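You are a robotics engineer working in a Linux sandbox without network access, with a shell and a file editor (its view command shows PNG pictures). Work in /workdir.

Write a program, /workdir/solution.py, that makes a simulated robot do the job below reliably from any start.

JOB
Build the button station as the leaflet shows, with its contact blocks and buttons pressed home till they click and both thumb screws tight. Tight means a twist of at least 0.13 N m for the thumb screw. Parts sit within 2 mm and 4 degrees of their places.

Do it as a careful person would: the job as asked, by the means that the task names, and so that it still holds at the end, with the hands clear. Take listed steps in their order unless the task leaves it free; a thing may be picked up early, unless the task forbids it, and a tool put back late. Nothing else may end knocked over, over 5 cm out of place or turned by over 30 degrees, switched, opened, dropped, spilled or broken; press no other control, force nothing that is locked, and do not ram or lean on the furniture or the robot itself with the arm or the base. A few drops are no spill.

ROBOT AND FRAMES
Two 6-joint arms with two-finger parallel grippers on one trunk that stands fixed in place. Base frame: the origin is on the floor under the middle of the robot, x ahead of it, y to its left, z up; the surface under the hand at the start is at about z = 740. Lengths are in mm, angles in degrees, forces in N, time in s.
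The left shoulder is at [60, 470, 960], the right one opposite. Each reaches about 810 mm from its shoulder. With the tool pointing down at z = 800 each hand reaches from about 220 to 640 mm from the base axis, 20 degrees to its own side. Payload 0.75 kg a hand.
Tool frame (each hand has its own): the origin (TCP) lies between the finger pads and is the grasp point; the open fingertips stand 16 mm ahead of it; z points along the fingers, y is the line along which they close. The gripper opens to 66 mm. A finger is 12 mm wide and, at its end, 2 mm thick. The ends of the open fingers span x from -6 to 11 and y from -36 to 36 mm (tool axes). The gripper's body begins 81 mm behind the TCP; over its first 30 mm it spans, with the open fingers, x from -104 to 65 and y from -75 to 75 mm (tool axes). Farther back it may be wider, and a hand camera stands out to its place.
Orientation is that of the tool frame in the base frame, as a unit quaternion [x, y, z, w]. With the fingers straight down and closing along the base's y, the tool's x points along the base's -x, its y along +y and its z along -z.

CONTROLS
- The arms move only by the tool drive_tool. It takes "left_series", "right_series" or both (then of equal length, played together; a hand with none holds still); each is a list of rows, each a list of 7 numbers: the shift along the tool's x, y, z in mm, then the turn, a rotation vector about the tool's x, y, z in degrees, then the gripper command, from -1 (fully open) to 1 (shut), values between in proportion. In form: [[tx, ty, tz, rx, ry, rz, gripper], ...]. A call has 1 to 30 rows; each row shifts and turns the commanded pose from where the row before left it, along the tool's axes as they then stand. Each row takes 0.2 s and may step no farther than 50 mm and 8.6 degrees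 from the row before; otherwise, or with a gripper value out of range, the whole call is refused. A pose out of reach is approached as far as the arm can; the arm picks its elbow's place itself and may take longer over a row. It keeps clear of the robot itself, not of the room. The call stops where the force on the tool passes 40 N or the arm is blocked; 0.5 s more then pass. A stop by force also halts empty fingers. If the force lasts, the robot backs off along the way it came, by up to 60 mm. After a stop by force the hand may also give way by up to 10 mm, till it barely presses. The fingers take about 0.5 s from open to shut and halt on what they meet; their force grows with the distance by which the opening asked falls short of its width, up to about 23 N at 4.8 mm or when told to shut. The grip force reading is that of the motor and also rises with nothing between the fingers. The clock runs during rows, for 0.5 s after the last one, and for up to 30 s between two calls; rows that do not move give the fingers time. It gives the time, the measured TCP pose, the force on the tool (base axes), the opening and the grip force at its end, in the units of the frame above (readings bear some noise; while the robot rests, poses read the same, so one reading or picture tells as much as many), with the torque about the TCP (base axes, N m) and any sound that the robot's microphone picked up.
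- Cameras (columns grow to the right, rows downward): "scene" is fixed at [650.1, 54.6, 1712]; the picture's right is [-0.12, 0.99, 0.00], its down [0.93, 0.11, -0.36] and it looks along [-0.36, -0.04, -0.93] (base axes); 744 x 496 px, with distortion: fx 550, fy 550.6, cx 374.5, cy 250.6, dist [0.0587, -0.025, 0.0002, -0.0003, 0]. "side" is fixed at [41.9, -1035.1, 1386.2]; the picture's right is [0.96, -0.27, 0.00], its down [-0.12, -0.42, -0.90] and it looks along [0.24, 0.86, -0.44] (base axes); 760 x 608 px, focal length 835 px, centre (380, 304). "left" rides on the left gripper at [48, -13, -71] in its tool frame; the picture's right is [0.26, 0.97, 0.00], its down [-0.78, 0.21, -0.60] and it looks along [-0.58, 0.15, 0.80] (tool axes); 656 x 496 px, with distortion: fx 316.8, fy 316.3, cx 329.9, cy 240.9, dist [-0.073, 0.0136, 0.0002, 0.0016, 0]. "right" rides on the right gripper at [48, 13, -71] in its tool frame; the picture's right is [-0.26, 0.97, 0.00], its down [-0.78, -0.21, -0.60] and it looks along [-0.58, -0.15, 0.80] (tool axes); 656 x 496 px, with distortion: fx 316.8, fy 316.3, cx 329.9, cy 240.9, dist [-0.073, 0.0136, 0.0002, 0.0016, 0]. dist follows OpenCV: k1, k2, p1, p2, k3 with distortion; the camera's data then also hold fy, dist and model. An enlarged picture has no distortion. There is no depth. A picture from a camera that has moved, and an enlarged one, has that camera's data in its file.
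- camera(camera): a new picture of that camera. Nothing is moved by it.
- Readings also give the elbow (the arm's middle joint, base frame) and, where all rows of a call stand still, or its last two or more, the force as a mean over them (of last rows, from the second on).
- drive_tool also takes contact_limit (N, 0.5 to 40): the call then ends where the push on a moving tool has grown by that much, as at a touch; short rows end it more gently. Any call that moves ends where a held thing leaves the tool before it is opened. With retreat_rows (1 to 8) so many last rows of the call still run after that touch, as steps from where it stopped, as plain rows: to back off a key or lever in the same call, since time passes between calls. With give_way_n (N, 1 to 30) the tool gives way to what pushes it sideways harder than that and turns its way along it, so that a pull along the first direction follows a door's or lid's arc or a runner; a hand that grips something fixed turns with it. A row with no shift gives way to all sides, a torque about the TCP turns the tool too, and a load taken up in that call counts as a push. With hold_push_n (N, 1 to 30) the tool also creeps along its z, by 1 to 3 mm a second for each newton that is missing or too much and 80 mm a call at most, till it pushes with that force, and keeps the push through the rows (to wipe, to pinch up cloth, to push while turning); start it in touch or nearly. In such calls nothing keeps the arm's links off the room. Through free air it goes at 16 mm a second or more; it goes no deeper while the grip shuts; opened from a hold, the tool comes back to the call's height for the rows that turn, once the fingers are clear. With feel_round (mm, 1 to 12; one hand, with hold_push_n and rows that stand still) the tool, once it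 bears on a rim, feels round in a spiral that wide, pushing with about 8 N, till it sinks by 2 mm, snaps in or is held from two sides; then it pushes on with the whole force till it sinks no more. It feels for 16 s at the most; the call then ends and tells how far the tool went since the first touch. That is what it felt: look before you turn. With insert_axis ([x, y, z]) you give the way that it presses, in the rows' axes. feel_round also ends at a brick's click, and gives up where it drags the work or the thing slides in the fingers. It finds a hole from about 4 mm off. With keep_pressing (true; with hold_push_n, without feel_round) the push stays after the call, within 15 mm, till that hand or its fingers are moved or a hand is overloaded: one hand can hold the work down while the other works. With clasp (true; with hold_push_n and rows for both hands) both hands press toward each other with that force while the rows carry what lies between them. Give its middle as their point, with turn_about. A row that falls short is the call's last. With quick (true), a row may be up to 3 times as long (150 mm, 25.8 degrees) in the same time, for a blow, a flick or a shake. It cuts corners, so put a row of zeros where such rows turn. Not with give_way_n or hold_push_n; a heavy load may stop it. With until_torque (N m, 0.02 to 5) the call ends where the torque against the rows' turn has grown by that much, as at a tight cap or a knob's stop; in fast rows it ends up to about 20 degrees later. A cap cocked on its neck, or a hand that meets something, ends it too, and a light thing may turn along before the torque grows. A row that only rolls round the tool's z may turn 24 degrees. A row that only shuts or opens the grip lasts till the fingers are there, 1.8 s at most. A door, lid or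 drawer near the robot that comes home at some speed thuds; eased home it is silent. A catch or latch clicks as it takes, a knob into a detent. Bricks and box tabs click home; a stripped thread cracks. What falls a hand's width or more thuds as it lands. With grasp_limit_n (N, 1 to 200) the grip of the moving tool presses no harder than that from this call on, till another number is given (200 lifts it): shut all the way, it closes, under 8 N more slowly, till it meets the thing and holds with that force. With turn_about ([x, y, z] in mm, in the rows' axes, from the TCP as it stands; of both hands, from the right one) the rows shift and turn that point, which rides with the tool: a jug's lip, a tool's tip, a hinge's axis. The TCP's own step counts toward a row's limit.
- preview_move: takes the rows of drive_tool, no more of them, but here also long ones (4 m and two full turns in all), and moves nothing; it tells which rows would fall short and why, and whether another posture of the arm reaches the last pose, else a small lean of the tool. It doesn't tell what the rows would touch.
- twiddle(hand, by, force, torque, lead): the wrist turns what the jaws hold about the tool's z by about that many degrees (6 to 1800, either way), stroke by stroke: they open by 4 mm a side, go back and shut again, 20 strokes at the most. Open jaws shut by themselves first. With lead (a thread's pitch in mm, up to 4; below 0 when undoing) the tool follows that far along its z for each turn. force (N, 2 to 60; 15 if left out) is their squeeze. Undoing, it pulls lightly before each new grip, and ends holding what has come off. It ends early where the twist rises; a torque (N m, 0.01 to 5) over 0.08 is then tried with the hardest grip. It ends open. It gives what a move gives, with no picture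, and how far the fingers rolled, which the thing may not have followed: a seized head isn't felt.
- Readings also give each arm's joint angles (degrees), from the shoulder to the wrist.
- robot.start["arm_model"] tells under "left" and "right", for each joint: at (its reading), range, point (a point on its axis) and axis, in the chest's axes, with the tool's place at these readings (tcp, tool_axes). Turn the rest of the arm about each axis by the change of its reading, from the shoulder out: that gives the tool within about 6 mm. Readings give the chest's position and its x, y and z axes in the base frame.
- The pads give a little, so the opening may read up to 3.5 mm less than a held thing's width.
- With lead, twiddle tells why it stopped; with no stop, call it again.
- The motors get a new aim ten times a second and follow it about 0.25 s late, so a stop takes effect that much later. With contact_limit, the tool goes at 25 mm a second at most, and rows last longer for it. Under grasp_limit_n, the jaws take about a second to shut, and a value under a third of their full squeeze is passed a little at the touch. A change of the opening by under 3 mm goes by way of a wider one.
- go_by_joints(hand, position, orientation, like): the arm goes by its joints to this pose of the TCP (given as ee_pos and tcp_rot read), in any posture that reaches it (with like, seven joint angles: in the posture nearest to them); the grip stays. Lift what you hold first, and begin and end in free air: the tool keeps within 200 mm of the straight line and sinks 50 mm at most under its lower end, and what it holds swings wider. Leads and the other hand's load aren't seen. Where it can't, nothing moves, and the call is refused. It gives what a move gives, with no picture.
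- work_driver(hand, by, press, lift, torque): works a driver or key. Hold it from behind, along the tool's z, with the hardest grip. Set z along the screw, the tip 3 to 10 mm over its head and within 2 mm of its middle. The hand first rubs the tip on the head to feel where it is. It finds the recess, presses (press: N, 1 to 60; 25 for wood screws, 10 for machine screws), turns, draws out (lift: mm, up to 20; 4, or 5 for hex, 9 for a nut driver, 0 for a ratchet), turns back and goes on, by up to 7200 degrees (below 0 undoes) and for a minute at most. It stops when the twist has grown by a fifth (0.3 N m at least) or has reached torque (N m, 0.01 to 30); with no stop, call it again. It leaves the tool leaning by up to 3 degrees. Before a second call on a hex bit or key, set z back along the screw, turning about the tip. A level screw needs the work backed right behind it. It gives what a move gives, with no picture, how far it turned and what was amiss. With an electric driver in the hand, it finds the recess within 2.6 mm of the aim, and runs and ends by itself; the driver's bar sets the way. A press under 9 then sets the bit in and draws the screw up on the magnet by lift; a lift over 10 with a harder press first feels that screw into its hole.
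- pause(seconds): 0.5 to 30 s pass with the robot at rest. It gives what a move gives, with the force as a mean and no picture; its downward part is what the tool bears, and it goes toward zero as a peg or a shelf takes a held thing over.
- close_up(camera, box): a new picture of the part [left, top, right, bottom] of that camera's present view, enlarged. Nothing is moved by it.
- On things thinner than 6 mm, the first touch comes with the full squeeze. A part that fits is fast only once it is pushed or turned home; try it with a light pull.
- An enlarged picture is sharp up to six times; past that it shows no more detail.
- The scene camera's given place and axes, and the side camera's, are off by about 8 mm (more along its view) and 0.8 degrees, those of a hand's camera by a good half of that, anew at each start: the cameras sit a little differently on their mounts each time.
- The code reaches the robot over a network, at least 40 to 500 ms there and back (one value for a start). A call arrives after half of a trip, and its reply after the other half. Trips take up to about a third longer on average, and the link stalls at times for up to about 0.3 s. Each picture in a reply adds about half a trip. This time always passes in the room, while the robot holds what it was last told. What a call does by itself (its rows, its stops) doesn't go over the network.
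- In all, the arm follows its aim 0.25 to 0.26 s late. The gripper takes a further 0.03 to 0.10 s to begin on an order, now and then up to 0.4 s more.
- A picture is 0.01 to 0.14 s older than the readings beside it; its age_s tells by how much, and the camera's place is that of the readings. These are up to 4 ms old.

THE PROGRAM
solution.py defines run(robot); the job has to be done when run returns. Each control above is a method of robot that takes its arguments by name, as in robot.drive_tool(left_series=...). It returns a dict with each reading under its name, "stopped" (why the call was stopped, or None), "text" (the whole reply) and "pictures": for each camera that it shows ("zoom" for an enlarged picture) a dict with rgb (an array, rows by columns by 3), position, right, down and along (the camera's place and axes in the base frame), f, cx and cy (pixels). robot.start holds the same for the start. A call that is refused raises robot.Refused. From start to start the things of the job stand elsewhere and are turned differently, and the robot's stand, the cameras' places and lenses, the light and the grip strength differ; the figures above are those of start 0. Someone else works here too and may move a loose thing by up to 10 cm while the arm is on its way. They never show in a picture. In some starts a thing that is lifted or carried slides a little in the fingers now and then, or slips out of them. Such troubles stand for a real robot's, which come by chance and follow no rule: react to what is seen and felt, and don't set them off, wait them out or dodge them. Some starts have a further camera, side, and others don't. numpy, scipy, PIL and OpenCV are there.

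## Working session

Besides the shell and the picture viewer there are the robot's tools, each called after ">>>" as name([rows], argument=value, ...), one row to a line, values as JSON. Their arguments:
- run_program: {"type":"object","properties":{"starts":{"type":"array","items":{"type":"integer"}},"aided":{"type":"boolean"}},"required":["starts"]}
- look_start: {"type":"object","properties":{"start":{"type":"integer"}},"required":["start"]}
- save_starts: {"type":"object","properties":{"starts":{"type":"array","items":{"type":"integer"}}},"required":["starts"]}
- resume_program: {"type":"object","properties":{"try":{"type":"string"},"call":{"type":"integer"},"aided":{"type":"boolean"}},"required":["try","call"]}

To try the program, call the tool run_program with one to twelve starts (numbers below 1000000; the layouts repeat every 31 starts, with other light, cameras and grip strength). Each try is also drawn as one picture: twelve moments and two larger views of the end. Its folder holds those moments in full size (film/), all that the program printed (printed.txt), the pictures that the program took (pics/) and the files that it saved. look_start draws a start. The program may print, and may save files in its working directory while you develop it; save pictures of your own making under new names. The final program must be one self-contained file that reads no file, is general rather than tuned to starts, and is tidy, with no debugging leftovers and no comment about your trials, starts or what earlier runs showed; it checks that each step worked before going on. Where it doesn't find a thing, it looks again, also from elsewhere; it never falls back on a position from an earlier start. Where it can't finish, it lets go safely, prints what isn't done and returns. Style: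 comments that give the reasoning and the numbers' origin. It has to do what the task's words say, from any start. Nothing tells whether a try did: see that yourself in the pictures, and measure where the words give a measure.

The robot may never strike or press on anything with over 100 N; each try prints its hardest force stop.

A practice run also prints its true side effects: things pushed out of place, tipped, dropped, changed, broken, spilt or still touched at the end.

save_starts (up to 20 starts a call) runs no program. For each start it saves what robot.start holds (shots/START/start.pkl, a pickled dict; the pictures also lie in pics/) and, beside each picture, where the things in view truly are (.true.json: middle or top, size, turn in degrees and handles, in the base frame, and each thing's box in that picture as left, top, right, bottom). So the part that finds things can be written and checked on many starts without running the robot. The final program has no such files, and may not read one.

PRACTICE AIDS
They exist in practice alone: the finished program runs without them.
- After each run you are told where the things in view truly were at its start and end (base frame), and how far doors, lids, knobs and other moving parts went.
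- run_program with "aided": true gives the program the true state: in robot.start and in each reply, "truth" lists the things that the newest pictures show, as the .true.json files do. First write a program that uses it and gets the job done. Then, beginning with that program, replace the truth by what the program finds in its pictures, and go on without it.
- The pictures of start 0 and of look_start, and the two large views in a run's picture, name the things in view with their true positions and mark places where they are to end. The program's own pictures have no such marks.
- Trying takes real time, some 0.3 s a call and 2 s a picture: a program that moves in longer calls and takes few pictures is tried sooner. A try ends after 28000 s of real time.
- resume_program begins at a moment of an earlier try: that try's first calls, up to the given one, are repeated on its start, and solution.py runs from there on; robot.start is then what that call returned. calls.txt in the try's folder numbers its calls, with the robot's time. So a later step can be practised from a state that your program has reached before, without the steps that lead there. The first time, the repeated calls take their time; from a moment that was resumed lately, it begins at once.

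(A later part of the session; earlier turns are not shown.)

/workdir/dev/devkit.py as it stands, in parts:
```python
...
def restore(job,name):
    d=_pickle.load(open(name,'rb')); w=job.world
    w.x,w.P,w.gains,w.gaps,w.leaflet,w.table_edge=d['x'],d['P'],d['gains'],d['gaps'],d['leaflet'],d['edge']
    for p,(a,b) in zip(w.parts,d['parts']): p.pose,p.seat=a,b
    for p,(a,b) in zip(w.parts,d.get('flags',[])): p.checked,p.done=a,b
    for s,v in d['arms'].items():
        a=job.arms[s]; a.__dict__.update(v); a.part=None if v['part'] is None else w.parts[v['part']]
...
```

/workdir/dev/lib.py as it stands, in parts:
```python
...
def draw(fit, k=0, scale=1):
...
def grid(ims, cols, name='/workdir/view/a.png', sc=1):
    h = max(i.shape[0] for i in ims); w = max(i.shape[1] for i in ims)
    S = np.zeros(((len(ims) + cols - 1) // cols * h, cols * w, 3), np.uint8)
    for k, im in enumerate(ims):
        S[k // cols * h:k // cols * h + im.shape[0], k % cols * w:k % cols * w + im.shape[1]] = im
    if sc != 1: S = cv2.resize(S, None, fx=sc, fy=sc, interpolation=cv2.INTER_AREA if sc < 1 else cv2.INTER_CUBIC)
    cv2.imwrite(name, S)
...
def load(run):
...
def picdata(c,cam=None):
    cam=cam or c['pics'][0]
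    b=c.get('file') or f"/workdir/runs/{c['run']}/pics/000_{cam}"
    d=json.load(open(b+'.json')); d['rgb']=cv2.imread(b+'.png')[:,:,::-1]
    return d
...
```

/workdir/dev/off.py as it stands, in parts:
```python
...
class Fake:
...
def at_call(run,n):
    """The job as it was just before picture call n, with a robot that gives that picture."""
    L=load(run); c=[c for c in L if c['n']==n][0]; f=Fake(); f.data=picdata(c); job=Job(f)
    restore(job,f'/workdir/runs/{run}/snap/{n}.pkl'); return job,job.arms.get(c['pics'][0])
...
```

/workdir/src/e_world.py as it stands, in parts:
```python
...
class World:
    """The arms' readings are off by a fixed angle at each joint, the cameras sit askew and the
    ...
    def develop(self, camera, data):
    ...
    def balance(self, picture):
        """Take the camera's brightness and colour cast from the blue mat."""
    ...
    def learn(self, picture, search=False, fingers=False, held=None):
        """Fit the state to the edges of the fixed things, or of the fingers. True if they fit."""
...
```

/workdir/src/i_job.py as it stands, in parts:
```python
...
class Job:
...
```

```bash
cd /workdir; cat src/d_vision.py; cat /tmp/p3.py; cat dev/off.py
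```

```text
# ----------------------------------------------------------------------------------------------
# Pictures, and fitting the shapes' edges to them
# ----------------------------------------------------------------------------------------------

class Picture:
    """A picture without distortion, its colours scaled by the camera's gain."""

    def __init__(self, data, gain=None):
        self.f, self.c = float(data["f"]), np.array([data["cx"], data["cy"]]) - 0.5
        self.told = pose(np.column_stack([data["right"], data["down"], data["along"]]),
                         data["position"])
        self.told[:3, :3] = Rotation.from_matrix(self.told[:3, :3]).as_matrix()
        self.pose = self.told
        rgb = np.asarray(data["rgb"], np.float32) / 255
        self.size = np.array(rgb.shape[1::-1])
        self.valid = np.ones(rgb.shape[:2], np.uint8)
        if "dist" in data:
            K = np.array([[self.f, 0, self.c[0]], [0, self.f, self.c[1]], [0, 0, 1]])
            lens = K * [[1, 1, 1], [1, data.get("fy", self.f) / self.f, 1], [1, 1, 1]]
            maps = cv2.initUndistortRectifyMap(lens, np.asarray(data["dist"], float), None, K,
                                               tuple(self.size.tolist()), cv2.CV_32FC1)
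            rgb = cv2.remap(rgb, *maps, cv2.INTER_CUBIC, borderMode=cv2.BORDER_REPLICATE)
            self.valid = cv2.remap(self.valid, *maps, cv2.INTER_NEAREST)
        self.raw = np.maximum(rgb, 0)
        self.set_gain(np.ones(3) if gain is None else gain)

    def set_gain(self, gain):
        self.gain = gain
        self.rgb = cv2.GaussianBlur(self.raw / gain.astype(np.float32), (0, 0), 0.7)

    def project(self, points):
        return points[..., :2] / np.maximum(points[..., 2:], 1.0) * self.f + self.c

    def pixel(self, points):
        return self.project(apply(inv(self.pose), points))

    def rays(self, uv):
        return np.concatenate([(uv - self.c) / self.f, np.ones_like(uv[..., :1])], -1)

    def contains(self, uv, margin=3):
        return np.all((uv > margin) & (uv < self.size - 1 - margin), -1)

    def at(self, uv, image=None):
        """Colours at pixel positions (rows by columns by 2)."""
        return cv2.remap(self.rgb if image is None else image, uv.astype(np.float32), None,
                         cv2.INTER_LINEAR, borderMode=cv2.BORDER_REPLICATE)

    def look(self, paint, normal):
        """The colour to expect: the light comes from above, so sides are darker than tops."""
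        shade = 0.65 + 0.35 * np.maximum(normal @ self.pose[2, :3], -0.4)
        return np.minimum(COLOURS[paint] * shade[..., None], 1 / self.gain)

    def draw(self, items, uv):
        """For a grid of pixels: the number of the item seen there, its paint and its normal."""
        _, owner, paint, normal = cast(items, self.rays(uv.reshape(-1, 2)))
        normal[owner < 0] = self.pose[2, :3]
        return owner.reshape(uv.shape[:2]), paint.reshape(uv.shape[:2]), normal.reshape(*uv.shape[:2], 3)

    def grid(self, step):
        return np.stack(np.meshgrid(*(np.arange(step / 2, n - 1, step) for n in self.size)), -1)

    def on_level(self, uv, z):
        """Where the rays through these pixels meet the height z; far off if they never do."""
        ways = self.rays(uv) @ self.pose[:3, :3].T
        return self.pose[:3, 3] + ways * (z - self.pose[2, 3]) / np.minimum(ways[..., 2:], -0.02)


def mismatch(seen, expected):
    """How unlike two colours are, in squared standard deviations.

    Shade changes brightness by a third or so, but hardly the shares of red, green and blue.
    """
    seen, expected = seen + 0.06, expected + 0.06
    a, b = seen.sum(-1, keepdims=True), expected.sum(-1, keepdims=True)
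    return ((seen / a - expected / b) ** 2).sum(-1) / 0.05 ** 2 + np.log(a / b)[..., 0] ** 2 / 0.33 ** 2


class Edges:
    """Points on the visible edges of some items, with the colours expected on either side."""

    def __init__(self, picture, items, used, spacing):
        owners, local, ways = [], [], []
        for k in used:
            meshes, T = items[k]
            eye = inv(T)[:3, 3]
            for m in meshes:
                facing = ((eye - m.points[m.faces[:, 0]]) * m.normals).sum(1) > 0
                a, b = facing[m.edges[:, 2]], facing[m.edges[:, 3]]
                e = m.edges[(a != b) | (a & m.sharp)]
                p, way = m.points[e[:, 0]], m.points[e[:, 1]] - m.points[e[:, 0]]
                ends = apply(T, np.stack([p, p + way]))
                reach = np.maximum(ends[..., 2].mean(0), 60)
                length = norm(np.cross(unit(ends.mean(0)), ends[1] - ends[0]), axis=1)
                # Spread the points evenly along the edges laid end to end.
                run = np.r_[0, np.cumsum(length * picture.f / reach)]
                s = np.arange(spacing / 2, run[-1], spacing)
                i = np.searchsorted(run, s) - 1
                local.append(p[i] + way[i] * ((s - run[i]) / np.diff(run)[i])[:, None])
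                ways.append(unit(way[i]))
                owners.append(np.full(len(i), k))
        self.owner, self.local = np.concatenate(owners), np.vstack(local)
        points = self.points(items)
        uv = picture.project(points)
        way = unit(picture.project(self.points(items, np.vstack(ways) * 0.1)) - uv)
        keep = np.flatnonzero(picture.contains(uv, 5) & (points[:, 2] > 15))
        uv, z, across = uv[keep], points[keep, 2], way[keep, ::-1] * [1, -1]
        probes = np.vstack([uv - 1.8 * across, uv + 1.8 * across])
        depth, owner, paint, normal = cast(items, picture.rays(probes))
        normal[owner < 0] = picture.pose[2, :3]
        sides = picture.look(paint, normal).reshape(2, -1, 3)
        depth, owner = depth.reshape(2, -1), owner.reshape(2, -1)
        # An edge is hidden if something else is nearer on one side, or its own item on both.
        nearer = depth < z - 1.5 - 4 * z / picture.f
        hidden = nearer.all(0) | (nearer & (owner != self.owner[keep])).any(0)
        step = sides[1] - sides[0]
        good = ~hidden & (norm(step, axis=1) > 0.12)
        # Which of two faces of one paint is the lighter depends on shadows.
        self.either = ((paint[:len(z)] == paint[len(z):]) & (owner[0] == owner[1]))[good]
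        self.owner, self.local = self.owner[keep][good], self.local[keep][good]
        self.across, self.sides, self.step = across[good], sides[:, good], step[good]
        self.picture, self.depth = picture, z[good]

    def points(self, items, offset=0):
        T = np.array([item[1] for item in items])[self.owner]
        return np.einsum("nij,nj->ni", T[:, :3, :3], self.local + offset) + T[:, :3, 3]

    def pixels(self, items):
        return self.picture.project(self.points(items))

    def match(self, uv, reach, tolerance):
        """Search across each edge for the step in colour; gives its offset and a weight."""
        s = np.arange(-reach - 4, reach + 5)
        line = uv[:, None] + s[:, None] * self.across[:, None]
        beside = self.across[:, None, ::-1] * [1.5, -1.5]
        colour = sum(self.picture.at(line + k * beside) for k in (-1, 0, 1)) / 3
        slope = np.einsum("nsc,nc->ns", colour[:, 2:] - colour[:, :-2], unit(self.step))
        slope = np.where(self.either[:, None], np.maximum(slope, -0.7 * slope), slope)
        before, here, after = slope[:, 2:-4], slope[:, 3:-3], slope[:, 4:-2]
        # The hand's shadow may dim both sides alike, to less than half.
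        a, b = colour[:, 1:-7], colour[:, 7:-1]
        dim = np.clip((a + b).sum(-1) / self.sides.sum((0, 2))[:, None], 0.45, 1)[..., None]
        unlike = mismatch(a, dim * self.sides[0][:, None]) + mismatch(b, dim * self.sides[1][:, None])
        strength = np.clip(here / (0.2 * dim[..., 0] * norm(self.step, axis=1)[:, None] + 0.015), 0, 1)
        quality = strength ** 2 / (1 + (unlike / tolerance) ** 2) * ((here >= before) & (here > after))
        quality *= self.picture.contains(line[:, 4:-4])
        merit = quality * np.sqrt(np.abs(here)) * np.exp(-(s[4:-4] / reach) ** 2)
        i, best = np.arange(len(uv)), merit.argmax(1)
        a, b, c = before[i, best], here[i, best], after[i, best]
        return s[4:-4][best] + 0.5 * (c - a) / np.maximum(2 * b - a - c, 1e-6), quality[i, best]


class Fit:
    """Finds n numbers x so that the items of place(x) line up with the pictures.

    place(x) gives for each picture a list of (meshes, pose in the camera's frame). The first
    `used` of them are fitted and the others only hide them or lie behind. x is scaled so that 1 is
    what each number may well be off by; that keeps what a picture cannot tell near its guess.
    """

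    def __init__(self, pictures, place, n, used=1, spacing=7, tolerance=7):
        self.pictures, self.place, self.used, self.spacing = pictures, place, used, spacing
        self.tolerance = tolerance      # of the colours' mismatch
        self.x = np.zeros(n)
        self.support, self.count, self.information = 0.0, 0, np.eye(n)

    def edges(self, spacing):
        return [Edges(p, items, range(self.used), spacing)
                for p, items in zip(self.pictures, self.place(self.x))]

    def linear(self, edges):
        """Where the edge points show, and how they move with x."""
        def pixels(x):
            return np.vstack([e.pixels(items) for e, items in zip(edges, self.place(x))])
        uv = pixels(self.x)
        return uv, np.stack([pixels(self.x + 0.01 * d) - uv for d in np.eye(len(self.x))], 2) * 100

    def search(self, rounds=5, tries=600):
        """For a poor guess: try many x on blurred gradients, narrowing round the best ones."""
        rng = np.random.default_rng(0)
        picture, spread = self.pictures[0], np.eye(len(self.x))
        for _ in range(rounds):
            e = self.edges(self.spacing * 2)[0]
            if len(e.owner) < 8:
                break
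            uv, J = self.linear([e])
            pick = rng.permutation(len(uv))[:220]
            steps = rng.multivariate_normal(0 * self.x, spread, tries)
            moves = np.einsum("nik,tk->tni", J[pick], steps)
            blur = float(np.clip(0.25 * moves.std(), 1.0, 6.0))
            soft = cv2.GaussianBlur(picture.rgb, (0, 0), blur)
            spots = uv[pick] + moves
            a, b = (picture.at(spots + k * 1.3 * blur * e.across[pick], soft) for k in (-1, 1))
            agree = np.clip(((b - a) * e.step[pick]).sum(-1) / (e.step[pick] ** 2).sum(-1), -0.1, 0.5)
            unlike = mismatch(a, e.sides[0, pick]) + mismatch(b, e.sides[1, pick])
            score = (agree / (1 + unlike / 10) * picture.contains(spots)).mean(1)
            score *= np.exp(-0.01 * ((self.x + steps) ** 2).sum(1))
            best = steps[np.argsort(-score)[:tries // 25]]
            self.x = self.x + best[:5].mean(0)
            spread = np.cov(best.T) + 0.1 * spread
        return self

    def refine(self, reaches=(10, 5, 3)):
        """Robust least squares on the edges found within a shrinking reach (pixels)."""
        for reach in reaches:
            edges = [e for e in self.edges(self.spacing)]
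            self.count = sum(len(e.owner) for e in edges)
            if self.count < 6:
                self.support = 0.0
                break
            uv, J = self.linear(edges)
            parts = np.split(uv, np.cumsum([len(e.owner) for e in edges])[:-1])
            found = [e.match(p, reach, self.tolerance) for e, p in zip(edges, parts) if len(p)]
            offset, quality = (np.concatenate(v) for v in zip(*found))
            A = np.einsum("ni,nik->nk", np.vstack([e.across for e in edges]), J)
            # An edge is good to half a pixel, and the shapes to a fifth of a millimetre.
            sigma = np.concatenate([np.hypot(0.5, 0.2 * e.picture.f / e.depth) for e in edges])
            step = 0 * self.x
            for width in np.geomspace(reach, 1.5, 6):
                miss = offset - A @ step
                weight = quality / (1 + (miss / np.maximum(width, 1.5 * sigma)) ** 2) ** 2
                # Neighbouring points err alike, so each counts for a quarter only.
                W = A.T * (0.25 * weight / sigma ** 2)
                self.information = W @ A + np.eye(len(step))
                step = np.linalg.solve(self.information, W @ offset - self.x)
            self.x = self.x + step
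            self.support = float(weight.mean())
            self.detail = edges, uv + J @ step, offset - A @ step, weight
        return self
exec(open('/workdir/dev/off.py').read())
def log(*a): pass
def freecam(run,calls,side):
    L=load(run); W=boardpose(L[3],L); out=[]; fits=[]
    for n in calls:
        job,_=at_call(run,n if n else calls[1]); w=job.world; w.gaps[side]=66.
        w.x[:3]=[*W[:2,3],heading(W[:3,0])]; w.x[3:6]=0
        p=w.develop(side,picdata(L[n],side)); p.pose=p.told; w.balance(p)
        d=np.array([12,12,12,3,3,3.])
        def place(z): 
            C=inv(p.told@twist(z*d)); return [[(m,C@T) for m,T in w.fixed()]+w.fingers(p)]
        f=Fit([p],place,6,2,spacing=8).search().refine((20,12,8,5,3)); fits.append(f)
        T=p.told@twist(f.x*d); q=inverse(side,T@inv(MOUNT[side]))
        out.append((p.q,T)); print(n,p.q.round(),'sup',round(f.support,2),'dq',(q-p.q).round(2),'cam',(f.x*d).round(1))
    return out,fits
from scipy.optimize import least_squares
def solve(out,side):
    def res(x):
        r=[untwist(inv(forward(side,q+x[:6])@MOUNT[side]@twist(x[6:]))@T)/[.6,.6,.6,.15,.15,.15] for q,T in out]
        return np.r_[np.concatenate(r),x/np.array(World.ARM_DOUBT)/3]
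    s=least_squares(res,np.zeros(12)); print('x',s.x.round(2)); print((s.fun[:-12].reshape(-1,6)*[.6,.6,.6,.15,.15,.15]).round(1))
if __name__=='__main__':
    out,fits=freecam('027_start133',[0,6,8,11,14,16,18],'left'); solve(out,'left'); grid([draw(f) for f in fits[:6]],3,sc=.8)
exec(open('/workdir/dev/lib.py').read())
class Fake:
    n=0
    start={f'{s}_{k}':v for s in SIDE for k,v in (('joint angles',[0.]*7),('finger_gap',66),('torque',[0,0,0]))}
    def camera(self,camera): return {'pictures':{camera:self.data}}
os.chdir('/tmp'); exec(open('/workdir/dev/devkit.py').read()); os.chdir('/workdir')
def log(*a): print(*a)
def filedata(f):
    d=json.load(open(f[:-4]+'.json')); d['rgb']=cv2.imread(f)[:,:,::-1]; return d
def at_call(run,n):
    """The job as it was just before picture call n, with a robot that gives that picture."""
    L=load(run); c=[c for c in L if c['n']==n][0]; f=Fake(); f.data=picdata(c); job=Job(f)
    restore(job,f'/workdir/runs/{run}/snap/{n}.pkl'); return job,job.arms.get(c['pics'][0])
def crop(fit,scale=3,half=110):
    im=draw(fit,0,scale); c=(np.median(fit.detail[1],0)*scale).astype(int); h=half*scale
    im=cv2.copyMakeBorder(im,h,h,h,h,0); return im[c[1]:c[1]+2*h,c[0]:c[0]+2*h]
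```

```bash
cd /workdir; cat src/g_plan.py
```

```text
# ----------------------------------------------------------------------------------------------
# Planning: which hand takes a part how, and whether it must be set down and taken anew on the way
# ----------------------------------------------------------------------------------------------

def shell(x, y, z, spacing=16):
    """Points on the outside of a box given by its three ranges."""
    axes = [np.linspace(a, b, int(np.ceil((b - a) / spacing)) + 1) for a, b in (x, y, z)]
    points = np.stack(np.meshgrid(*axes), -1).reshape(-1, 3)
    return points[((points == points.min(0)) | (points == points.max(0))).any(1)]


# The hand in its tool frame: the fingers' rail, the two camera mounts and the wrist.
BODY = np.vstack([shell((-37, 37), (-75, 75), (-111, -81)), shell((-104, -37), (-28, 28), (-125, -93)),
                  shell((37, 65), (-28, 28), (-111, -70)), shell((-45, 45), (-45, 45), (-245, -111), 23)])
CORNERS = BODY[ConvexHull(BODY).vertices]
# One finger: its wedge, from the tip (s = 0) to 51 mm behind it, and the block behind that.
WEDGE = np.array([[x, y, 16 - 51 * s] for s in (0, 0.1, 0.2, 0.32, 0.45, 0.6, 0.8, 1)
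                  for x in np.linspace(-1.8 - 18.2 * s, 8.2 + 10.1 * s, 3 + int(4 * s))
                  for y in (5.1 * s, 1.8 + 22.7 * s)])
TIP, HEEL = WEDGE[WEDGE[:, 2] > 8], shell((-34, 34), (6, 33), (-80, -54), 14)
PLATFORM = [box(90, 640, 0, 833, "black", 90 * X)]
PADS = np.array([3.2, 0, 11])       # where the pads bear on a part
OPEN, FINGER_END = 66.0, 16.0
PLAY = 11.0         # by how much the jaws stand wider than a part when they pass over it


def both_fingers(points, gap):
    side = points + np.multiply.outer(gap / 2, Y)[..., None, :]
    return np.concatenate([side, side * [1, -1, 1]], -2)


class Terrain:
    """The height of everything but one part, on a grid. As nothing overhangs, a hand that is
    clear somewhere can also get there straight from above."""

    CELL, CORNER = 2.0, np.array([0.0, -800.0])

    def __init__(self, world, but=None):
        self.bare = np.full((800, 480), TABLE_Z, np.float32)
        faces = [face for meshes, T in world.fixed() + world.loose(but) + [(PLATFORM, np.eye(4))]
                 for m in meshes for face in apply(T, m.points)[m.faces[m.normals @ T[2, :3] > 0.01]]]
        for face in sorted(faces, key=lambda f: f[:, 2].max()):
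            corners = np.round((face[:, :2] - self.CORNER) / self.CELL * 16).astype(np.int32)
            cv2.fillConvexPoly(self.bare, corners, max(TABLE_Z, face[:, 2].max()), shift=4)
        self.fine, self.wide, self.coarse = (cv2.dilate(self.bare, self.disc(mm)) for mm in (2, 6, 10))
        self.table_edge = world.table_edge

    def disc(self, radius):
        return cv2.getStructuringElement(cv2.MORPH_ELLIPSE, (2 * int(radius / self.CELL) + 1,) * 2)

    def at(self, heights, points):
        i = np.round((points[..., :2] - self.CORNER) / self.CELL).astype(np.int32)
        return heights[np.clip(i[..., 1], 0, 799), np.clip(i[..., 0], 0, 479)]

    def clearance(self, heights, poses, points):
        """For each pose: how high above the heights the lowest of these points is."""
        placed = apply_all(poses, points)
        return (placed[..., 2] - self.at(heights, placed)).min(1)

    def headroom(self, poses, gap, load=()):
        """The same for a hand under way, which allows for a part that is not where it is thought."""
        points = np.vstack([BODY, both_fingers(WEDGE, gap), both_fingers(HEEL, gap), *load])
        return self.clearance(np.maximum(self.coarse, BOARD_Z + 32), poses, points)

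    def spots(self):
        """Level places, and the room (mm) round each; roomy ones that both hands reach come first."""
        step = cv2.morphologyEx(self.bare, cv2.MORPH_GRADIENT, np.ones((3, 3), np.uint8))
        x, y = np.meshgrid(*(c + self.CELL * np.arange(n) for c, n in zip(self.CORNER, self.bare.shape[::-1])))
        level = (step < 1) & (self.bare < BOARD_Z + 1) & (x > self.table_edge + 12)
        room = np.minimum(cv2.distanceTransform(level.astype(np.uint8), cv2.DIST_L2, 5) * self.CELL, 50)
        far = np.hypot(x - shoulder("left")[0], np.abs(y) + shoulder("left")[1])
        merit = np.where((room > 19) & (x < 620) & (np.abs(y) < 480), room - far / 8 + 200, 0)
        found = []
        while merit.max() > 0 and len(found) < 64:
            k = merit.argmax()
            found.append((np.array([x.flat[k], y.flat[k], self.bare.flat[k]]), room.flat[k]))
            merit[np.hypot(x - x.flat[k], y - y.flat[k]) < 42] = 0
        return found


def strain(q):
    """What a posture costs: more toward a stretched elbow, a straight wrist or a joint's end."""
    margin = np.minimum(q - Q_LOW, Q_HIGH - q).min(-1)
    cost = sum(np.maximum(easy - value, 0) / 5
               for value, easy in ((q[..., 2], 32), (q[..., 4], 26), (margin, 16)))
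    return np.where((q[..., 2] > 19) & (q[..., 4] > 9) & (margin > 5), cost, np.inf)


TRANSFER_COST, MAKESHIFT_COST = 9.0, 6.0


def holds(width, point, past, cost, fitting=None, way=0 * Z, pitches=range(-180, 180, 5)):
    """Ways to hold a part, at each pitch about the jaws' line: the tool's pose in the part's frame,
    the width between the jaws, and what it costs for carrying and for putting the part in.

    point lies between the pads, and the fingertips reach `past` it. way turns the jaws' line from
    the part's y. Without `fitting`, a hold only serves to get the part somewhere better.
    """
    return [(shift(point) @ turn(way) @ turn(Y * (180 + pitch)) @ shift([-PADS[0], 0, past - 16]),
             width, cost, fitting(pitch) if fitting else np.inf) for pitch in pitches]


def upright(pitch):
    """A part that is pressed in with a slanted hand would pivot between the pads."""
    return (pitch / 10) ** 2 if abs(pitch) <= 20 else np.inf


def slanted(pitch):
    """A screw goes in best with its shaft slanting toward the hand's camera, which sees the tip."""
    if not 30 <= abs(pitch) <= 65:
        return np.inf
    return abs(pitch + 48) / 8 if pitch < 0 else 2 + abs(pitch - 55) / 10


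def anyhow(pitch):
    return (pitch / 15) ** 2


def makeshifts(*kinds):
    """Holds for a part in a tight corner: (width, height on the axis, way, depths, step of pitch)."""
    return [hold for width, z, way, depths, step in kinds for k, past in enumerate(depths)
            for hold in holds(width, z * Z, past, MAKESHIFT_COST + 3 * k, None, way, range(-180, 180, step))]


GRASPS = {
    # Across the width, the length or the height; or by opposite edges.
    BLOCK: (holds(17.8, 20 * Z, 7, 0, upright) + holds(17.8, 15 * Z, 4, 1, upright)
            + holds(34, 15 * Z, 4, 1, upright, 90 * Z) + holds(30.6, 15.3 * Z, 4, 4, way=90 * X)
            + makeshifts((34, 15, 90 * Z, [-2], 5), (30.6, 15.3, 90 * X, [-2], 5),
                         *((38.4, 15, a * Z, [2], 5) for a in (62.4, -62.4)),
                         *((43.7, 13.8, rotvec(rot(a * Y) @ rot(90 * Z)), [3, -2], 5) for a in (39, -39)))),
    # Held by its bezel, a button goes home with the fingertips still above the cover.
    # Otherwise by the stem, or end to end.
    BUTTON: (holds(28.8, 18.5 * Z, 3, 0, upright)
             + makeshifts((21.6, 7, 0 * X, [3], 5), (29, 14.5, 90 * X, [1, -4], 360))),
    MUSHROOM: (holds(35.6, 27 * Z, 4, 0, upright)
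               + makeshifts((21.4, 7, 0 * X, [3], 5), (37, 18.5, 90 * X, [3, -2], 360))),
    # By the head; otherwise by the shaft, or by the head's faces or opposite rims.
    SCREW: (holds(19.5, 52 * Z, 4, 0, slanted) + holds(19.5, 52 * Z, 1.5, 2, slanted)
            + makeshifts((4.4, 10, 0 * X, [3], 10), (4.4, 32, 0 * X, [3], 10), (15.8, 49.9, 90 * X, [-2.7], 360),
                         (11.8, 51.9, 90 * X, [-6], 360), (22.8, 51.9, 31 * X, [3, 0.5], 10))),
    COVER: [hold for spin in (90, 270) for y in (0, 14, -14, 28, -28)
            for hold in holds(58, [0, y, 24], 6, (y / 12) ** 2, anyhow, spin * Z, range(-35, 36, 5))],
}
# How a part may be set down between two holds. One that lies upside down in a far corner is first
# brought nearer as it is.
STAGING = {BLOCK: [0 * X, 90 * X, 90 * Y, 180 * X], BUTTON: [0 * Y, 74 * Y, 90 * Y, 180 * Y],
           MUSHROOM: [0 * Y, 71 * Y, 90 * Y, 163 * Y], SCREW: [90 * Y, 180 * Y], COVER: [0 * Y]}


class Move:
    """One hand takes the part with the tool at `take`, holds it at `grasp` and puts it at `goal`."""

    def __init__(self, side, width, take, grasp, goal, final):
        self.side, self.width, self.take, self.grasp = side, width, take, grasp
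        self.goal, self.final = goal, final


class Planner:
    """Finds the cheapest chain of moves that brings a part to its seat, and gives the first.

    holder: the arm that has the part already, if any.
    """

    def __init__(self, world, part, holder=None):
        self.world, self.part, self.kind, self.holder = world, part, part.kind, holder
        self.terrain = Terrain(world, part)
        rows = GRASPS[self.kind]
        if holder:
            # A hold will do for putting the part in if it is much like one that is known to.
            known = np.array([row[0] for row in rows]) @ shift(PADS)
            unlike = np.abs(self.kind.spins[:, None] @ known - holder.hold @ shift(PADS))
            unlike = (norm(unlike[..., :3, :], axis=-2) @ [12, 12, 12, 1]).min(0)
            fitting = min(row[3] + off for row, off in zip(rows, unlike) if off < 11 or row[3] == np.inf)
            rows = rows + [(holder.hold, holder.gap + 1, 0, fitting)]
        self.grasps, self.widths, self.costs, self.fitting = map(np.array, zip(*rows))

    def cost(self, side, tools, widths):
        """What each of these tool poses costs; infinite where the arm or the room forbids it."""
        offsets, terrain = self.world.x[World.JOINTS[side]], self.terrain
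        cost = strain(inverse(side, tools) - offsets)
        cost += 1.5 * (np.degrees(np.arccos(np.clip(-tools[:, 2, 2], -1, 1))) / 45) ** 2
        possible = np.flatnonzero(np.isfinite(cost))
        for k in np.array_split(possible, len(possible) // 2000 + 1):
            cost[k] += np.where((inverse(side, shift(45 * Z) @ tools[k])[:, 4] > 3)
                                & (terrain.clearance(terrain.coarse, tools[k], CORNERS) > 4), 0, np.inf)
            k = k[np.isfinite(cost[k])]
            gaps = np.minimum(widths + PLAY, OPEN)
            jaws = np.concatenate([both_fingers(TIP, widths[k]), both_fingers(WEDGE, gaps[k])], 1)
            tight, roomy = (terrain.clearance(h, tools[k], jaws) for h in (terrain.fine, terrain.wide))
            # As a last resort a fingertip may graze something, for the arm is soft.
            cost[k] += np.where(tight > -2, 2.5 * (roomy < 0) + 6 * np.maximum(0.9 - tight, 0), np.inf)
            k = k[np.isfinite(cost[k])]
            room = np.minimum(terrain.clearance(terrain.coarse, tools[k], BODY),
                              terrain.clearance(terrain.wide, tools[k], both_fingers(HEEL, gaps[k])))
            cost[k] += np.where(room > 4, np.maximum(20 - room, 0) / 5, np.inf)
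        return cost

    def table(self, poses, slant):
        """The least cost for each pose of the part, hand and grasp, and the spin that has it.

        Only tools that point downward come into question, with jaws that slant less than given.
        """
        spun = poses[:, None] @ self.kind.spins
        up = np.einsum("psi,gij->jpsg", spun[:, :, 2, :3], self.grasps[:, :3, 1:3])
        p, s, g = np.nonzero((up[1] < -0.7 + 0.55 * slant) & (np.abs(up[0]) < slant))
        costs = np.full((len(poses), 2, len(self.grasps), len(self.kind.spins)), np.inf, np.float32)
        for hand, side in enumerate(SIDE):
            costs[p, hand, g, s] = (self.cost(side, spun[p, s] @ self.grasps[g], self.widths[g])
                                    + 8 * np.abs(up[0, p, s, g]))
        return costs.min(3), costs.argmin(3)

    def stages(self, spots):
        """Poses in which the part could lie there clear of everything, and what each costs."""
        kind, terrain = self.kind, self.terrain
        turns = [rot(Z * yaw) @ rot(rest) for rest in STAGING[kind]
                 for yaw in range(0, 1 if kind.round and rest[1] in (0, 180) else 360, 20)]
        low, high = kind.points.min(0), kind.points.max(0)
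        poses = np.array([kind.resting(R, spot[:2] + (R @ (kind.centre - (low + high) / 2))[:2], spot[2])
                          for spot, _ in spots for R in turns])
        under = apply_all(poses, shell(*zip(low, high), 8))
        level = np.ptp(np.c_[terrain.at(terrain.fine, under), terrain.at(terrain.bare, under)], axis=1) < 1
        level &= under[..., 0].min(1) > terrain.table_edge + 15
        # A round part on its side may roll a little.
        rolls = kind.round & (np.abs(poses[:, 2, 2]) < 0.7)
        costs = np.repeat([(50 - room) / 15 for _, room in spots], len(turns)) * (1 + rolls)
        return poses[level], costs[level]

    def takes(self, skews, failed):
        """What it costs to take the part with each hand and grasp, and where the tool then is.

        At the edge of its reach a hand may have to take a part askew; the jaws then turn it.
        """
        kind, centre = self.kind, self.part.pose @ shift(self.kind.centre)
        between = (0, 7.5) if kind.round else (0,)
        poses = np.array([nudge(centre, np.r_[0, 0, 0, v]) @ turn(a * Z) @ shift(-kind.centre)
                          for v in skews for a in between])
        costs, spin = self.table(poses, 0.55)
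        costs += np.repeat([v.any() * (TRANSFER_COST + norm(v) / 3) for v in skews], len(between))[:, None, None]
        tools = poses[:, None, None] @ kind.spins[spin] @ self.grasps
        for move in failed:
            hand = list(SIDE).index(move.side)
            costs[:, hand] += 5 * (np.abs(tools[:, hand] - move.take)[..., :3, :3].max((2, 3)) < 0.3)
        return costs.min(0), np.take_along_axis(tools, costs.argmin(0)[None, ..., None, None], 0)[0]

    def start(self, failed=()):
        if self.holder:
            costs = np.full((2, len(self.grasps)), np.inf)
            costs[list(SIDE).index(self.holder.side), -1] = 0
            return costs, np.tile(self.holder.tool, (*costs.shape, 1, 1))
        costs, tools = self.takes([0 * Z], failed)
        if (costs + self.costs).min() > TRANSFER_COST + 3 and self.kind is not COVER:
            rolls = [0 * X] + [12 * v for v in (X, -X, Y, -Y)] * (self.kind is BLOCK)
            costs, tools = self.takes([yaw * Z + roll for yaw in range(-24, 25, 8) for roll in rolls], failed)
        return costs, tools

    def next_move(self, seat, failed=(), away_from=None):
        """failed: moves that went wrong; the like of them cost more. Gives None if there is no way.

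        With away_from, the part is only to be set down somewhere, clear of those points.
        """
        first, tools = self.start(failed)
        # Makeshift holds are only for the first move, and the best few of them are enough.
        dear = (first + self.costs).min(0)
        keep = (self.costs < MAKESHIFT_COST) | (np.argsort(np.argsort(dear)) < 24) & np.isfinite(dear)
        self.grasps, self.widths, self.costs, self.fitting = (
            v[keep] for v in (self.grasps, self.widths, self.costs, self.fitting))
        first, tools = first[:, keep], tools[:, keep]
        again = np.where(self.costs < MAKESHIFT_COST, 0, np.inf)
        if self.holder:
            again[-1] = np.inf
        poses, extra = seat[None], np.zeros(1)
        table, spin = self.table(poses, 0.55)
        table += self.fitting
        if not np.isfinite(first).any():
            return None
        spots, moves = None, 1
        while True:
            # value[i]: the cost of getting from pose i to the seat, which is pose 0.
            value = np.r_[0, np.full(len(poses) - 1, np.inf)]
            for _ in range(4):
                onward = (table + value[:, None, None]).min(0) + self.costs + again
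                value[1:] = TRANSFER_COST + extra[1:] + (table[1:] + onward).min((1, 2))
            if away_from is not None:
                outline = apply_all(poses, shell(*zip(self.kind.points.min(0), self.kind.points.max(0))))
                near = KDTree(np.array(away_from)[:, :2]).query(outline[..., :2])[0].min(1)
                value = np.where((near > 18) & (value > 0), value + np.maximum(40 - near, 0) / 4, np.inf)
            total = first + table + value[:, None, None] + self.costs
            # More places to set it down are tried as long as the best way is a dear one.
            if total.min() < TRANSFER_COST * moves or spots == []:
                break
            spots = self.terrain.spots() if spots is None else spots
            (stages, dear), spots, moves = self.stages(spots[:8]), spots[8:], moves + 1
            more = (stages, dear, *self.table(stages, 0.2))
            poses, extra, table, spin = (np.concatenate(v) for v in zip((poses, extra, table, spin), more))
        if not np.isfinite(total.min()):
            return None
        k, hand, g = np.unravel_index(total.argmin(), total.shape)
        move = Move(list(SIDE)[hand], self.widths[g], tools[hand, g], self.grasps[g],
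                    poses[k] @ self.kind.spins[spin[k, hand, g]], k == 0)
        move.total = total.min()
        return move
```

```bash
cd /workdir; export OMP_NUM_THREADS=1; cat dev/devkit.py | head -80; cat > /tmp/st.py <<'E'
exec(open('/workdir/dev/off.py').read())
import glob,pickle
rows=[]
seen=set()
for r in sorted(glob.glob('/workdir/runs/02[3-7]_start*'),reverse=True):
    s=r.split('_start')[1]
    if s in seen: continue
    sn=sorted(glob.glob(r+'/snap/*.pkl'),key=lambda f:int(os.path.basename(f)[:-4]))
    if len(sn)<30: continue
    seen.add(s)
    job=Job(Fake()); restore(job,sn[-1]); x=job.world.x
    rows+= [x[12:24],x[24:36]]
rows=np.array(rows); np.set_printoptions(precision=2,suppress=True,linewidth=150)
print(len(rows)); print('mean',rows.mean(0)); print('std',rows.std(0)); print('max',np.abs(rows).max(0))
print('left',rows[::2].mean(0)); print('right',rows[1::2].mean(0))
E
python /tmp/st.py; grep learn runs/027_start133/log.txt | head -40
```

```text
import pickle as _pickle, time as _t
np.set_printoptions(precision=2, suppress=True, linewidth=200)
_logf=open('log.txt','w')
_REC=[None]
def log(*a):
    print(f'[{_REC[0].n if _REC[0] else 0}]',*a,file=_logf,flush=True)
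def dump(job,name):
    w=job.world
    _pickle.dump(dict(x=w.x,P=w.P,gains=w.gains,gaps=w.gaps,leaflet=w.leaflet,edge=w.table_edge,parts=[(p.pose,p.seat) for p in w.parts],flags=[(p.checked,p.done) for p in w.parts],n=job.robot.n,
        arms={s:dict(q=a.q,gap=a.gap,opening=a.opening,lean=a.lean,aim=a.aim,hold=a.hold,held_gap=a.held_gap,parked=a.parked,part=w.parts.index(a.part) if a.part else None) for s,a in job.arms.items()}),open(name,'wb'))
def restore(job,name):
    d=_pickle.load(open(name,'rb')); w=job.world
    w.x,w.P,w.gains,w.gaps,w.leaflet,w.table_edge=d['x'],d['P'],d['gains'],d['gaps'],d['leaflet'],d['edge']
    for p,(a,b) in zip(w.parts,d['parts']): p.pose,p.seat=a,b
    for p,(a,b) in zip(w.parts,d.get('flags',[])): p.checked,p.done=a,b
    for s,v in d['arms'].items():
        a=job.arms[s]; a.__dict__.update(v); a.part=None if v['part'] is None else w.parts[v['part']]
_learn=World.learn
def _learn2(self,picture,search=False,fingers=False,held=None):
    t=_t.process_time(); before=picture.pose; ok=_learn(self,picture,search,fingers,held); f=self.last_fit
    log('learn',picture.camera,'fingers'*fingers,ok,f'sup {f.support:.2f} n {f.count} chi {f.x@f.x:.1f} moved',untwist(inv(before)@picture.pose).round(1),'board',self.x[:6].round(1),f'{_t.process_time()-t:.1f}s')
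    return ok
World.learn=_learn2
def tiltof(T): return angle(T[:3,2],Z)
def tail(r):
    keys=('clock','left_','right_','left joints','right joints','chest')
    return ' / '.join(l for l in r['text'].split('\n') if not l.startswith(keys))
def state(arm,r):
    s=arm.side
    return f"tool {arm.tool[:3,3].round(1)} F {r.get(s+'_force')} gap {r[s+'_finger_gap']} gf {r[s+'_grip_force']} t {r['clock']} stop {r['stopped']} :: {tail(r)}"
Job.log_aim=lambda self,off,r: log('aim',off.round(1),r.round(1),f'sup {self.last.support:.2f}')
Job.log_take=lambda self,off: log('take off',off.round(1))
def _log_enter(self,arm,seat):
    log('entered',arm.part.name,self.world.heard,'e',(arm.q-inverse(arm.side,arm.aim)).round(1) if arm.aim is not None else None,'z',round((inv(self.world.station()@seat)@arm.tool@inv(arm.hold))[2,3],1))
Job.log_found=lambda self,part,found: log('found',part.name,[(f.colour,round(f.score),round(f.support,2),round(tiltof(f.pose))) for f in found[:3]],(found[0].centre-part.centre).round(1) if found else None)
Job.log_measure=lambda self,part,seat,f: log('measure',part.name,untwist(inv(self.world.station()@seat)@f.pose).round(1),f'sup {f.support:.2f}','z',round((inv(self.world.station())@f.pose)[2,3],1))
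Job.log_stand=lambda self,T: log('stand',T[:3,3].round(1),round(tiltof(T),1),f'sup {self.last.support:.2f}')
Job.log_twist=lambda self,*a: log('twist',*np.round(a,2))
Job.log_move=lambda self,part,m: log('MOVE',part.name,'checked'*part.checked,'held'*(part.pose is None),*([m.side,'final' if m.final else 'stage',round(m.total,1),'w',round(m.width,1),'tilt',round(angle(m.take[:3,2],-Z)),round(angle((m.goal@m.grasp)[:3,2],-Z)),'at',m.take[:3,3].round(),'' if m.final else (m.goal[:2,3].round().tolist(),round(tiltof(m.goal)))] if m else [None]),f'cpu {_t.process_time():.0f}')
Job.log_trouble=lambda self,t: log('TROUBLE',t)
_survey=Job.survey
def _survey2(self,scene=None):
    _survey(self,scene); log('SURVEY',[(p.name.replace(' contact','').replace(' thumb',''),None if p.pose is None else (p.centre.round().astype(int).tolist(),round(tiltof(p.pose)))) for p in self.world.parts if p.seat is None])
    if scene is not None: dump(self,'world.pkl')
Job.survey=_survey2
Job.log_enter=_log_enter
import os as _os
_JOB=[None]; _init=Job.__init__
def _init2(self,robot): _init(self,robot); _JOB[0]=self
Job.__init__=_init2
_shoot=World.shoot
def _shoot2(self,camera,box=None):
    if _REC[0] and _JOB[0]: _os.makedirs('snap',exist_ok=True); dump(_JOB[0],f'snap/{_REC[0].n+1}.pkl')
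    return _shoot(self,camera,box)
World.shoot=_shoot2
52
mean [-0.21  0.09 -0.09  0.54  0.44  0.47 -0.27 -0.36 -1.07 -0.1  -0.04 -0.02]
std [0.84 0.31 0.37 2.49 1.08 2.27 2.5  3.09 5.01 0.27 0.31 0.24]
max [ 1.91  0.88  0.81  6.56  2.77  8.01  8.87  8.9  12.49  0.73  0.67  0.67]
left [-0.24  0.11 -0.15  0.76  0.44  1.   -0.69 -0.59 -0.5  -0.07  0.01 -0.04]
right [-0.18  0.07 -0.04  0.31  0.45 -0.05  0.16 -0.12 -1.63 -0.14 -0.1   0.01]
[3] learn scene  True sup 0.61 n 596 chi 6.0 moved [ -1.   -0.9 -10.2   0.1   0.4  -0.2] board [ 454.9 -126.3    0.     0.4    0.4   -0. ] 0.9s
[3] learn left fingers True sup 0.39 n 103 chi 0.6 moved [-1.1  2.7  0.7 -0.  -0.1 -0. ] board [ 454.9 -126.3    0.     0.4    0.4   -0. ] 0.6s
[3] learn left  True sup 0.65 n 750 chi 14.2 moved [ 1.7 -4.7 15.6 -2.2  0.8  2. ] board [ 455.4 -130.4    0.5    0.1    0.1   -0. ] 1.1s
[6] learn left fingers True sup 0.39 n 104 chi 0.2 moved [ 0.2  0.1  0.1  0.  -0.1 -0. ] board [ 455.5 -130.1    0.5    0.1    0.1   -0. ] 0.2s
[6] learn left  True sup 0.68 n 837 chi 36.8 moved [ 9.5  7.1  4.2  0.2  0.8 -3.2] board [ 456.6 -126.     3.8    0.    -0.1   -0. ] 1.2s
[8] learn left fingers False sup 0.28 n 104 chi 0.0 moved [ 0. -0.  0.  0. -0.  0.] board [ 456.6 -126.     3.8    0.    -0.1   -0. ] 0.1s
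[8] learn left  False sup 0.66 n 739 chi 62.2 moved [ 0. -0.  0.  0. -0.  0.] board [ 456.6 -126.     3.8    0.    -0.1   -0. ] 0.9s
[11] learn left fingers True sup 0.39 n 104 chi 0.0 moved [-0.1 -0.  -0.   0.  -0.   0. ] board [ 456.6 -126.     3.8    0.    -0.1   -0. ] 0.1s
[11] learn left  True sup 0.73 n 818 chi 19.2 moved [-2.7 -0.1 -1.1  0.4 -0.3  0.3] board [ 459.3 -125.     3.6   -0.    -0.1   -0. ] 1.0s
[14] learn left fingers False sup 0.28 n 106 chi 0.0 moved [-0. -0.  0. -0. -0.  0.] board [ 459.3 -125.     3.6   -0.    -0.1   -0. ] 0.1s
[14] learn left  False sup 0.67 n 742 chi 60.4 moved [-0. -0.  0. -0. -0.  0.] board [ 459.3 -125.     3.6   -0.    -0.1   -0. ] 0.9s
[16] learn left fingers True sup 0.33 n 106 chi 0.0 moved [ 0. -0.  0. -0. -0.  0.] board [ 459.3 -125.     3.6   -0.    -0.1   -0. ] 0.1s
[16] learn left  False sup 0.66 n 692 chi 86.7 moved [ 0.  0. -0.  0.  0. -0.] board [ 459.3 -125.     3.6   -0.    -0.1   -0. ] 1.0s
[18] learn left fingers False sup 0.30 n 106 chi 0.0 moved [ 0. -0.  0. -0.  0.  0.] board [ 459.3 -125.     3.6   -0.    -0.1   -0. ] 0.1s
[18] learn left  False sup 0.67 n 732 chi 57.9 moved [ 0. -0.  0. -0.  0.  0.] board [ 459.3 -125.     3.6   -0.    -0.1   -0. ] 0.8s
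```

```bash
cd /workdir; export OMP_NUM_THREADS=1; cat dev/lib.py; cat > /tmp/f1.py <<'E'
exec(open('/workdir/dev/off.py').read())
run='027_start133'; L=load(run)
fits=[]
for m in ([0,0,0,0,0,0],[3.3,1.9,10.5,0,0,0]):
  for n in (6,8):
    job,_=at_call(run,n); w=job.world; w.gaps['left']=66.
    w.P=np.diag(World.DOUBT**2); w.x[18:24]=m
    p=w.develop('left',picdata(L[n],'left')); w.balance(p)
    w.learn(p,search=not m[0],fingers=True); print(w.x[18:24]); fits.append(w.last_fit)
grid([draw(f) for f in fits],2,sc=1)
E
python /tmp/f1.py
```

```text
import glob, pickle, time, sys, os, json
for _f in sorted(glob.glob('/workdir/src/[a-z]_*.py')):
    exec(compile(open(_f).read(), _f, 'exec'))
np.set_printoptions(precision=2, suppress=True, linewidth=170)
def draw(fit, k=0, scale=1):
    edges, uv, miss, w = fit.detail
    o = sum(len(e.owner) for e in edges[:k]); e = edges[k]; n = len(e.owner)
    im = (np.clip(e.picture.rgb, 0, 1) * 255).astype(np.uint8)[:, :, ::-1].copy()
    im = cv2.resize(im, None, fx=scale, fy=scale, interpolation=cv2.INTER_CUBIC)
    for p, m, ww, a in zip(uv[o:o+n], miss[o:o+n], w[o:o+n], e.across):
        c = (0, 255, 0) if ww > .4 else (0, 255, 255) if ww > .1 else (0, 0, 255)
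        P = ((p + .5) * scale - .5) * 16
        cv2.circle(im, tuple(int(v) for v in P), 14, c, -1, cv2.LINE_AA, 4)
    return im
def grid(ims, cols, name='/workdir/view/a.png', sc=1):
    h = max(i.shape[0] for i in ims); w = max(i.shape[1] for i in ims)
    S = np.zeros(((len(ims) + cols - 1) // cols * h, cols * w, 3), np.uint8)
    for k, im in enumerate(ims):
        S[k // cols * h:k // cols * h + im.shape[0], k % cols * w:k % cols * w + im.shape[1]] = im
    if sc != 1: S = cv2.resize(S, None, fx=sc, fy=sc, interpolation=cv2.INTER_AREA if sc < 1 else cv2.INTER_CUBIC)
    cv2.imwrite(name, S)
def bgr(rgb): return (np.clip(rgb, 0, 1) * 255).astype(np.uint8)[:, :, ::-1].copy()
def load(run):
    L=[json.loads(l) for l in open(f'/workdir/runs/{run}/calls.jsonl')]
    last=L[0]['r']
    for c in L:
        if 'clock' in c['r']: last=c['r']
        c['read']=last; c['run']=run
    files=sorted((f for f in glob.glob(f'/workdir/runs/{run}/pics/*.json') if not os.path.basename(f).startswith('000') and 'true' not in f),key=lambda f:int(os.path.basename(f).split('_')[0]))
    cs=[c for c in L[1:] if c['pics']]
    for c,f in zip(cs,files[max(0,len(files)-len(cs)):]): c['file']=f[:-5]
    return L
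def picdata(c,cam=None):
    cam=cam or c['pics'][0]
    b=c.get('file') or f"/workdir/runs/{c['run']}/pics/000_{cam}"
    d=json.load(open(b+'.json')); d['rgb']=cv2.imread(b+'.png')[:,:,::-1]
    return d
def jq(r,side): return np.array(r[side+'_joint angles'])[[0,1,3,4,5,6]]
def rp(r,side): return pose(Rotation.from_quat(r[side+'_tcp_rot']).as_matrix(),r[side+'_ee_pos'])
def sources(meshes, local):
    """for each local point: global vertex ids and t of the nearest edge"""
    off=np.cumsum([0]+[len(m.points) for m in meshes]); V=np.vstack([m.points for m in meshes])
    E=np.vstack([m.edges[:,:2]+o for m,o in zip(meshes,off)])
    a=V[E[:,0]].astype('f'); d=(V[E[:,1]]-V[E[:,0]]).astype('f'); loc=local.astype('f')
    t=np.clip((loc@d.T-(a*d).sum(1))/(d*d).sum(1),0,1)
    dist=sum((loc[:,None,k]-a[None,:,k]-t*d[None,:,k])**2 for k in range(3))
    i=dist.argmin(1)
    return E[i,0],E[i,1],t[np.arange(len(i)),i]
def dims_step(fits, make, D, keys, item=0, prior=1.0):
    """one Gauss-Newton step on the dimensions; fits are refined Fits"""
    M=make(D); V=np.vstack([m.points for m in M])
    dV=[(np.vstack([m.points for m in make({**D,k:D[k]+.01})])-V)/.01 for k in keys]
    H=np.eye(len(keys))/prior**2; g=np.zeros(len(keys))
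    for f in fits:
        edges,uv,miss,w=f.detail
        _,J=f.linear(edges); items=f.place(f.x)
        A=np.einsum('ni,nik->nk',np.vstack([e.across for e in edges]),J)
        Bs=[]
        for e,it in zip(edges,items):
            i0,i1,t=sources(M,e.local); p0=e.pixels(it); own=(np.isin(e.owner,item))[:,None]
            Bs.append(np.stack([((e.picture.project(e.points(it,own*.01*(d[i0]*(1-t[:,None])+d[i1]*t[:,None])))-p0)*e.across).sum(1)/.01 for d in dV],1))
        Bm=np.vstack(Bs)
        sigma=np.concatenate([np.hypot(0.5,0.2*e.picture.f/e.depth) for e in edges]); W=.25*w/sigma**2
        Haa=A.T*W@A+np.eye(A.shape[1]); Hab=A.T*W@Bm; ga=A.T*W@miss-f.x
        H+=Bm.T*W@Bm-Hab.T@np.linalg.solve(Haa,Hab); g+=Bm.T*W@miss-Hab.T@np.linalg.solve(Haa,ga)
    s=np.linalg.solve(H,g); sd=np.sqrt(np.diag(inv(H)))
    print(' '.join(f'{k}={D[k]+a:.2f}({b:.2f})' for k,a,b in zip(keys,s,sd)))
    return {**D,**{k:D[k]+a for k,a in zip(keys,s)}}
def survey(p, items, step=9):
    u,v=np.meshgrid(np.arange(4,p.size[0]-4,step),np.arange(4,p.size[1]-4,step)); uv=np.stack([u,v],-1).astype(float)
    d,o,pa,n=cast(items,p.rays(uv.reshape(-1,2)))
    return p.at(uv,p.raw).reshape(-1,3),o,pa,n
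def mat_gain(p,items):
    c,o,pa,n=survey(p,items); m=(o>=0)&(pa==MATERIALS.index('mat')); c=c[m]
    c=c[(c[:,2]>1.2*c[:,0])&(c[:,2]>.22)]
    return np.median(c,0)/PAINT['mat'] if len(c)>50 else None
def boardpose(c,L):
    for d in L[:c['n']+1][::-1]:
        for t in d['r'].get('truth',[]):
            if t['name']=='station kit board': return pose(rot([0,0,t['yaw']+90]),[*t['centre'][:2],0])
def dims_multi(fits, make, D, keys, prior=1.0):
    """make(D) gives one mesh list per fitted item"""
    def verts(D): return [np.vstack([m.points for m in M]) for M in make(D)]
    MM=make(D); V=verts(D); dV=[[(a-b)/.01 for a,b in zip(verts({**D,k:D[k]+.01}),V)] for k in keys]
    H=np.eye(len(keys))/prior**2; g=np.zeros(len(keys))
    for f in fits:
        edges,uv,miss,w=f.detail
        _,J=f.linear(edges); items=f.place(f.x)
        A=np.einsum('ni,nik->nk',np.vstack([e.across for e in edges]),J)
        Bs=[]
        for e,it in zip(edges,items):
            if not len(e.owner): continue
            off=np.zeros((len(keys),len(e.owner),3))
            for k,M in enumerate(MM):
                m=e.owner==k
                if m.any():
                    i0,i1,t=sources(M,e.local[m])
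                    for j,d in enumerate(dV): off[j,m]=d[k][i0]*(1-t[:,None])+d[k][i1]*t[:,None]
            p0=e.pixels(it)
            Bs.append(np.stack([((e.picture.project(e.points(it,.01*o))-p0)*e.across).sum(1)/.01 for o in off],1))
        Bm=np.vstack(Bs)
        sigma=np.concatenate([np.hypot(0.5,0.2*e.picture.f/e.depth) for e in edges]); W=.25*w/sigma**2
        Haa=A.T*W@A+np.eye(A.shape[1]); Hab=A.T*W@Bm; ga=A.T*W@miss-f.x
        H+=Bm.T*W@Bm-Hab.T@np.linalg.solve(Haa,Hab); g+=Bm.T*W@miss-Hab.T@np.linalg.solve(Haa,ga)
    s=np.linalg.solve(H,g); sd=np.sqrt(np.diag(inv(H)))
    print(' '.join(f'{k}={D[k]+a:.2f}({b:.2f})' for k,a,b in zip(keys,s,sd)))
    return {**D,**{k:D[k]+a for k,a in zip(keys,s)}}
learn left fingers True sup 0.39 n 104 chi 0.8 moved [-1.4  2.9 -0.2 -0.  -0.  -0.1] board [ 455.4 -130.4    0.5    0.1    0.1   -0. ] 0.5s
[-1.4   2.89 -0.22 -0.01 -0.03 -0.06]
learn left fingers True sup 0.35 n 108 chi 6.4 moved [ 5.1  3.7  6.5  0.  -0.   0.3] board [ 456.6 -126.     3.8    0.    -0.1   -0. ] 0.5s
[ 5.12  3.66  6.51  0.02 -0.02  0.3 ]
learn left fingers True sup 0.78 n 111 chi 2.0 moved [-1.  -1.5  3.6 -0.   0.2 -0.3] board [ 455.4 -130.4    0.5    0.1    0.1   -0. ] 0.1s
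[ 2.3   0.39 14.08 -0.02  0.17 -0.28]
learn left fingers True sup 0.61 n 111 chi 1.7 moved [-0.9 -1.4  3.5  0.   0.1 -0.3] board [ 456.6 -126.     3.8    0.    -0.1   -0. ] 0.1s
[ 2.44  0.47 14.04  0.02  0.1  -0.27]
```

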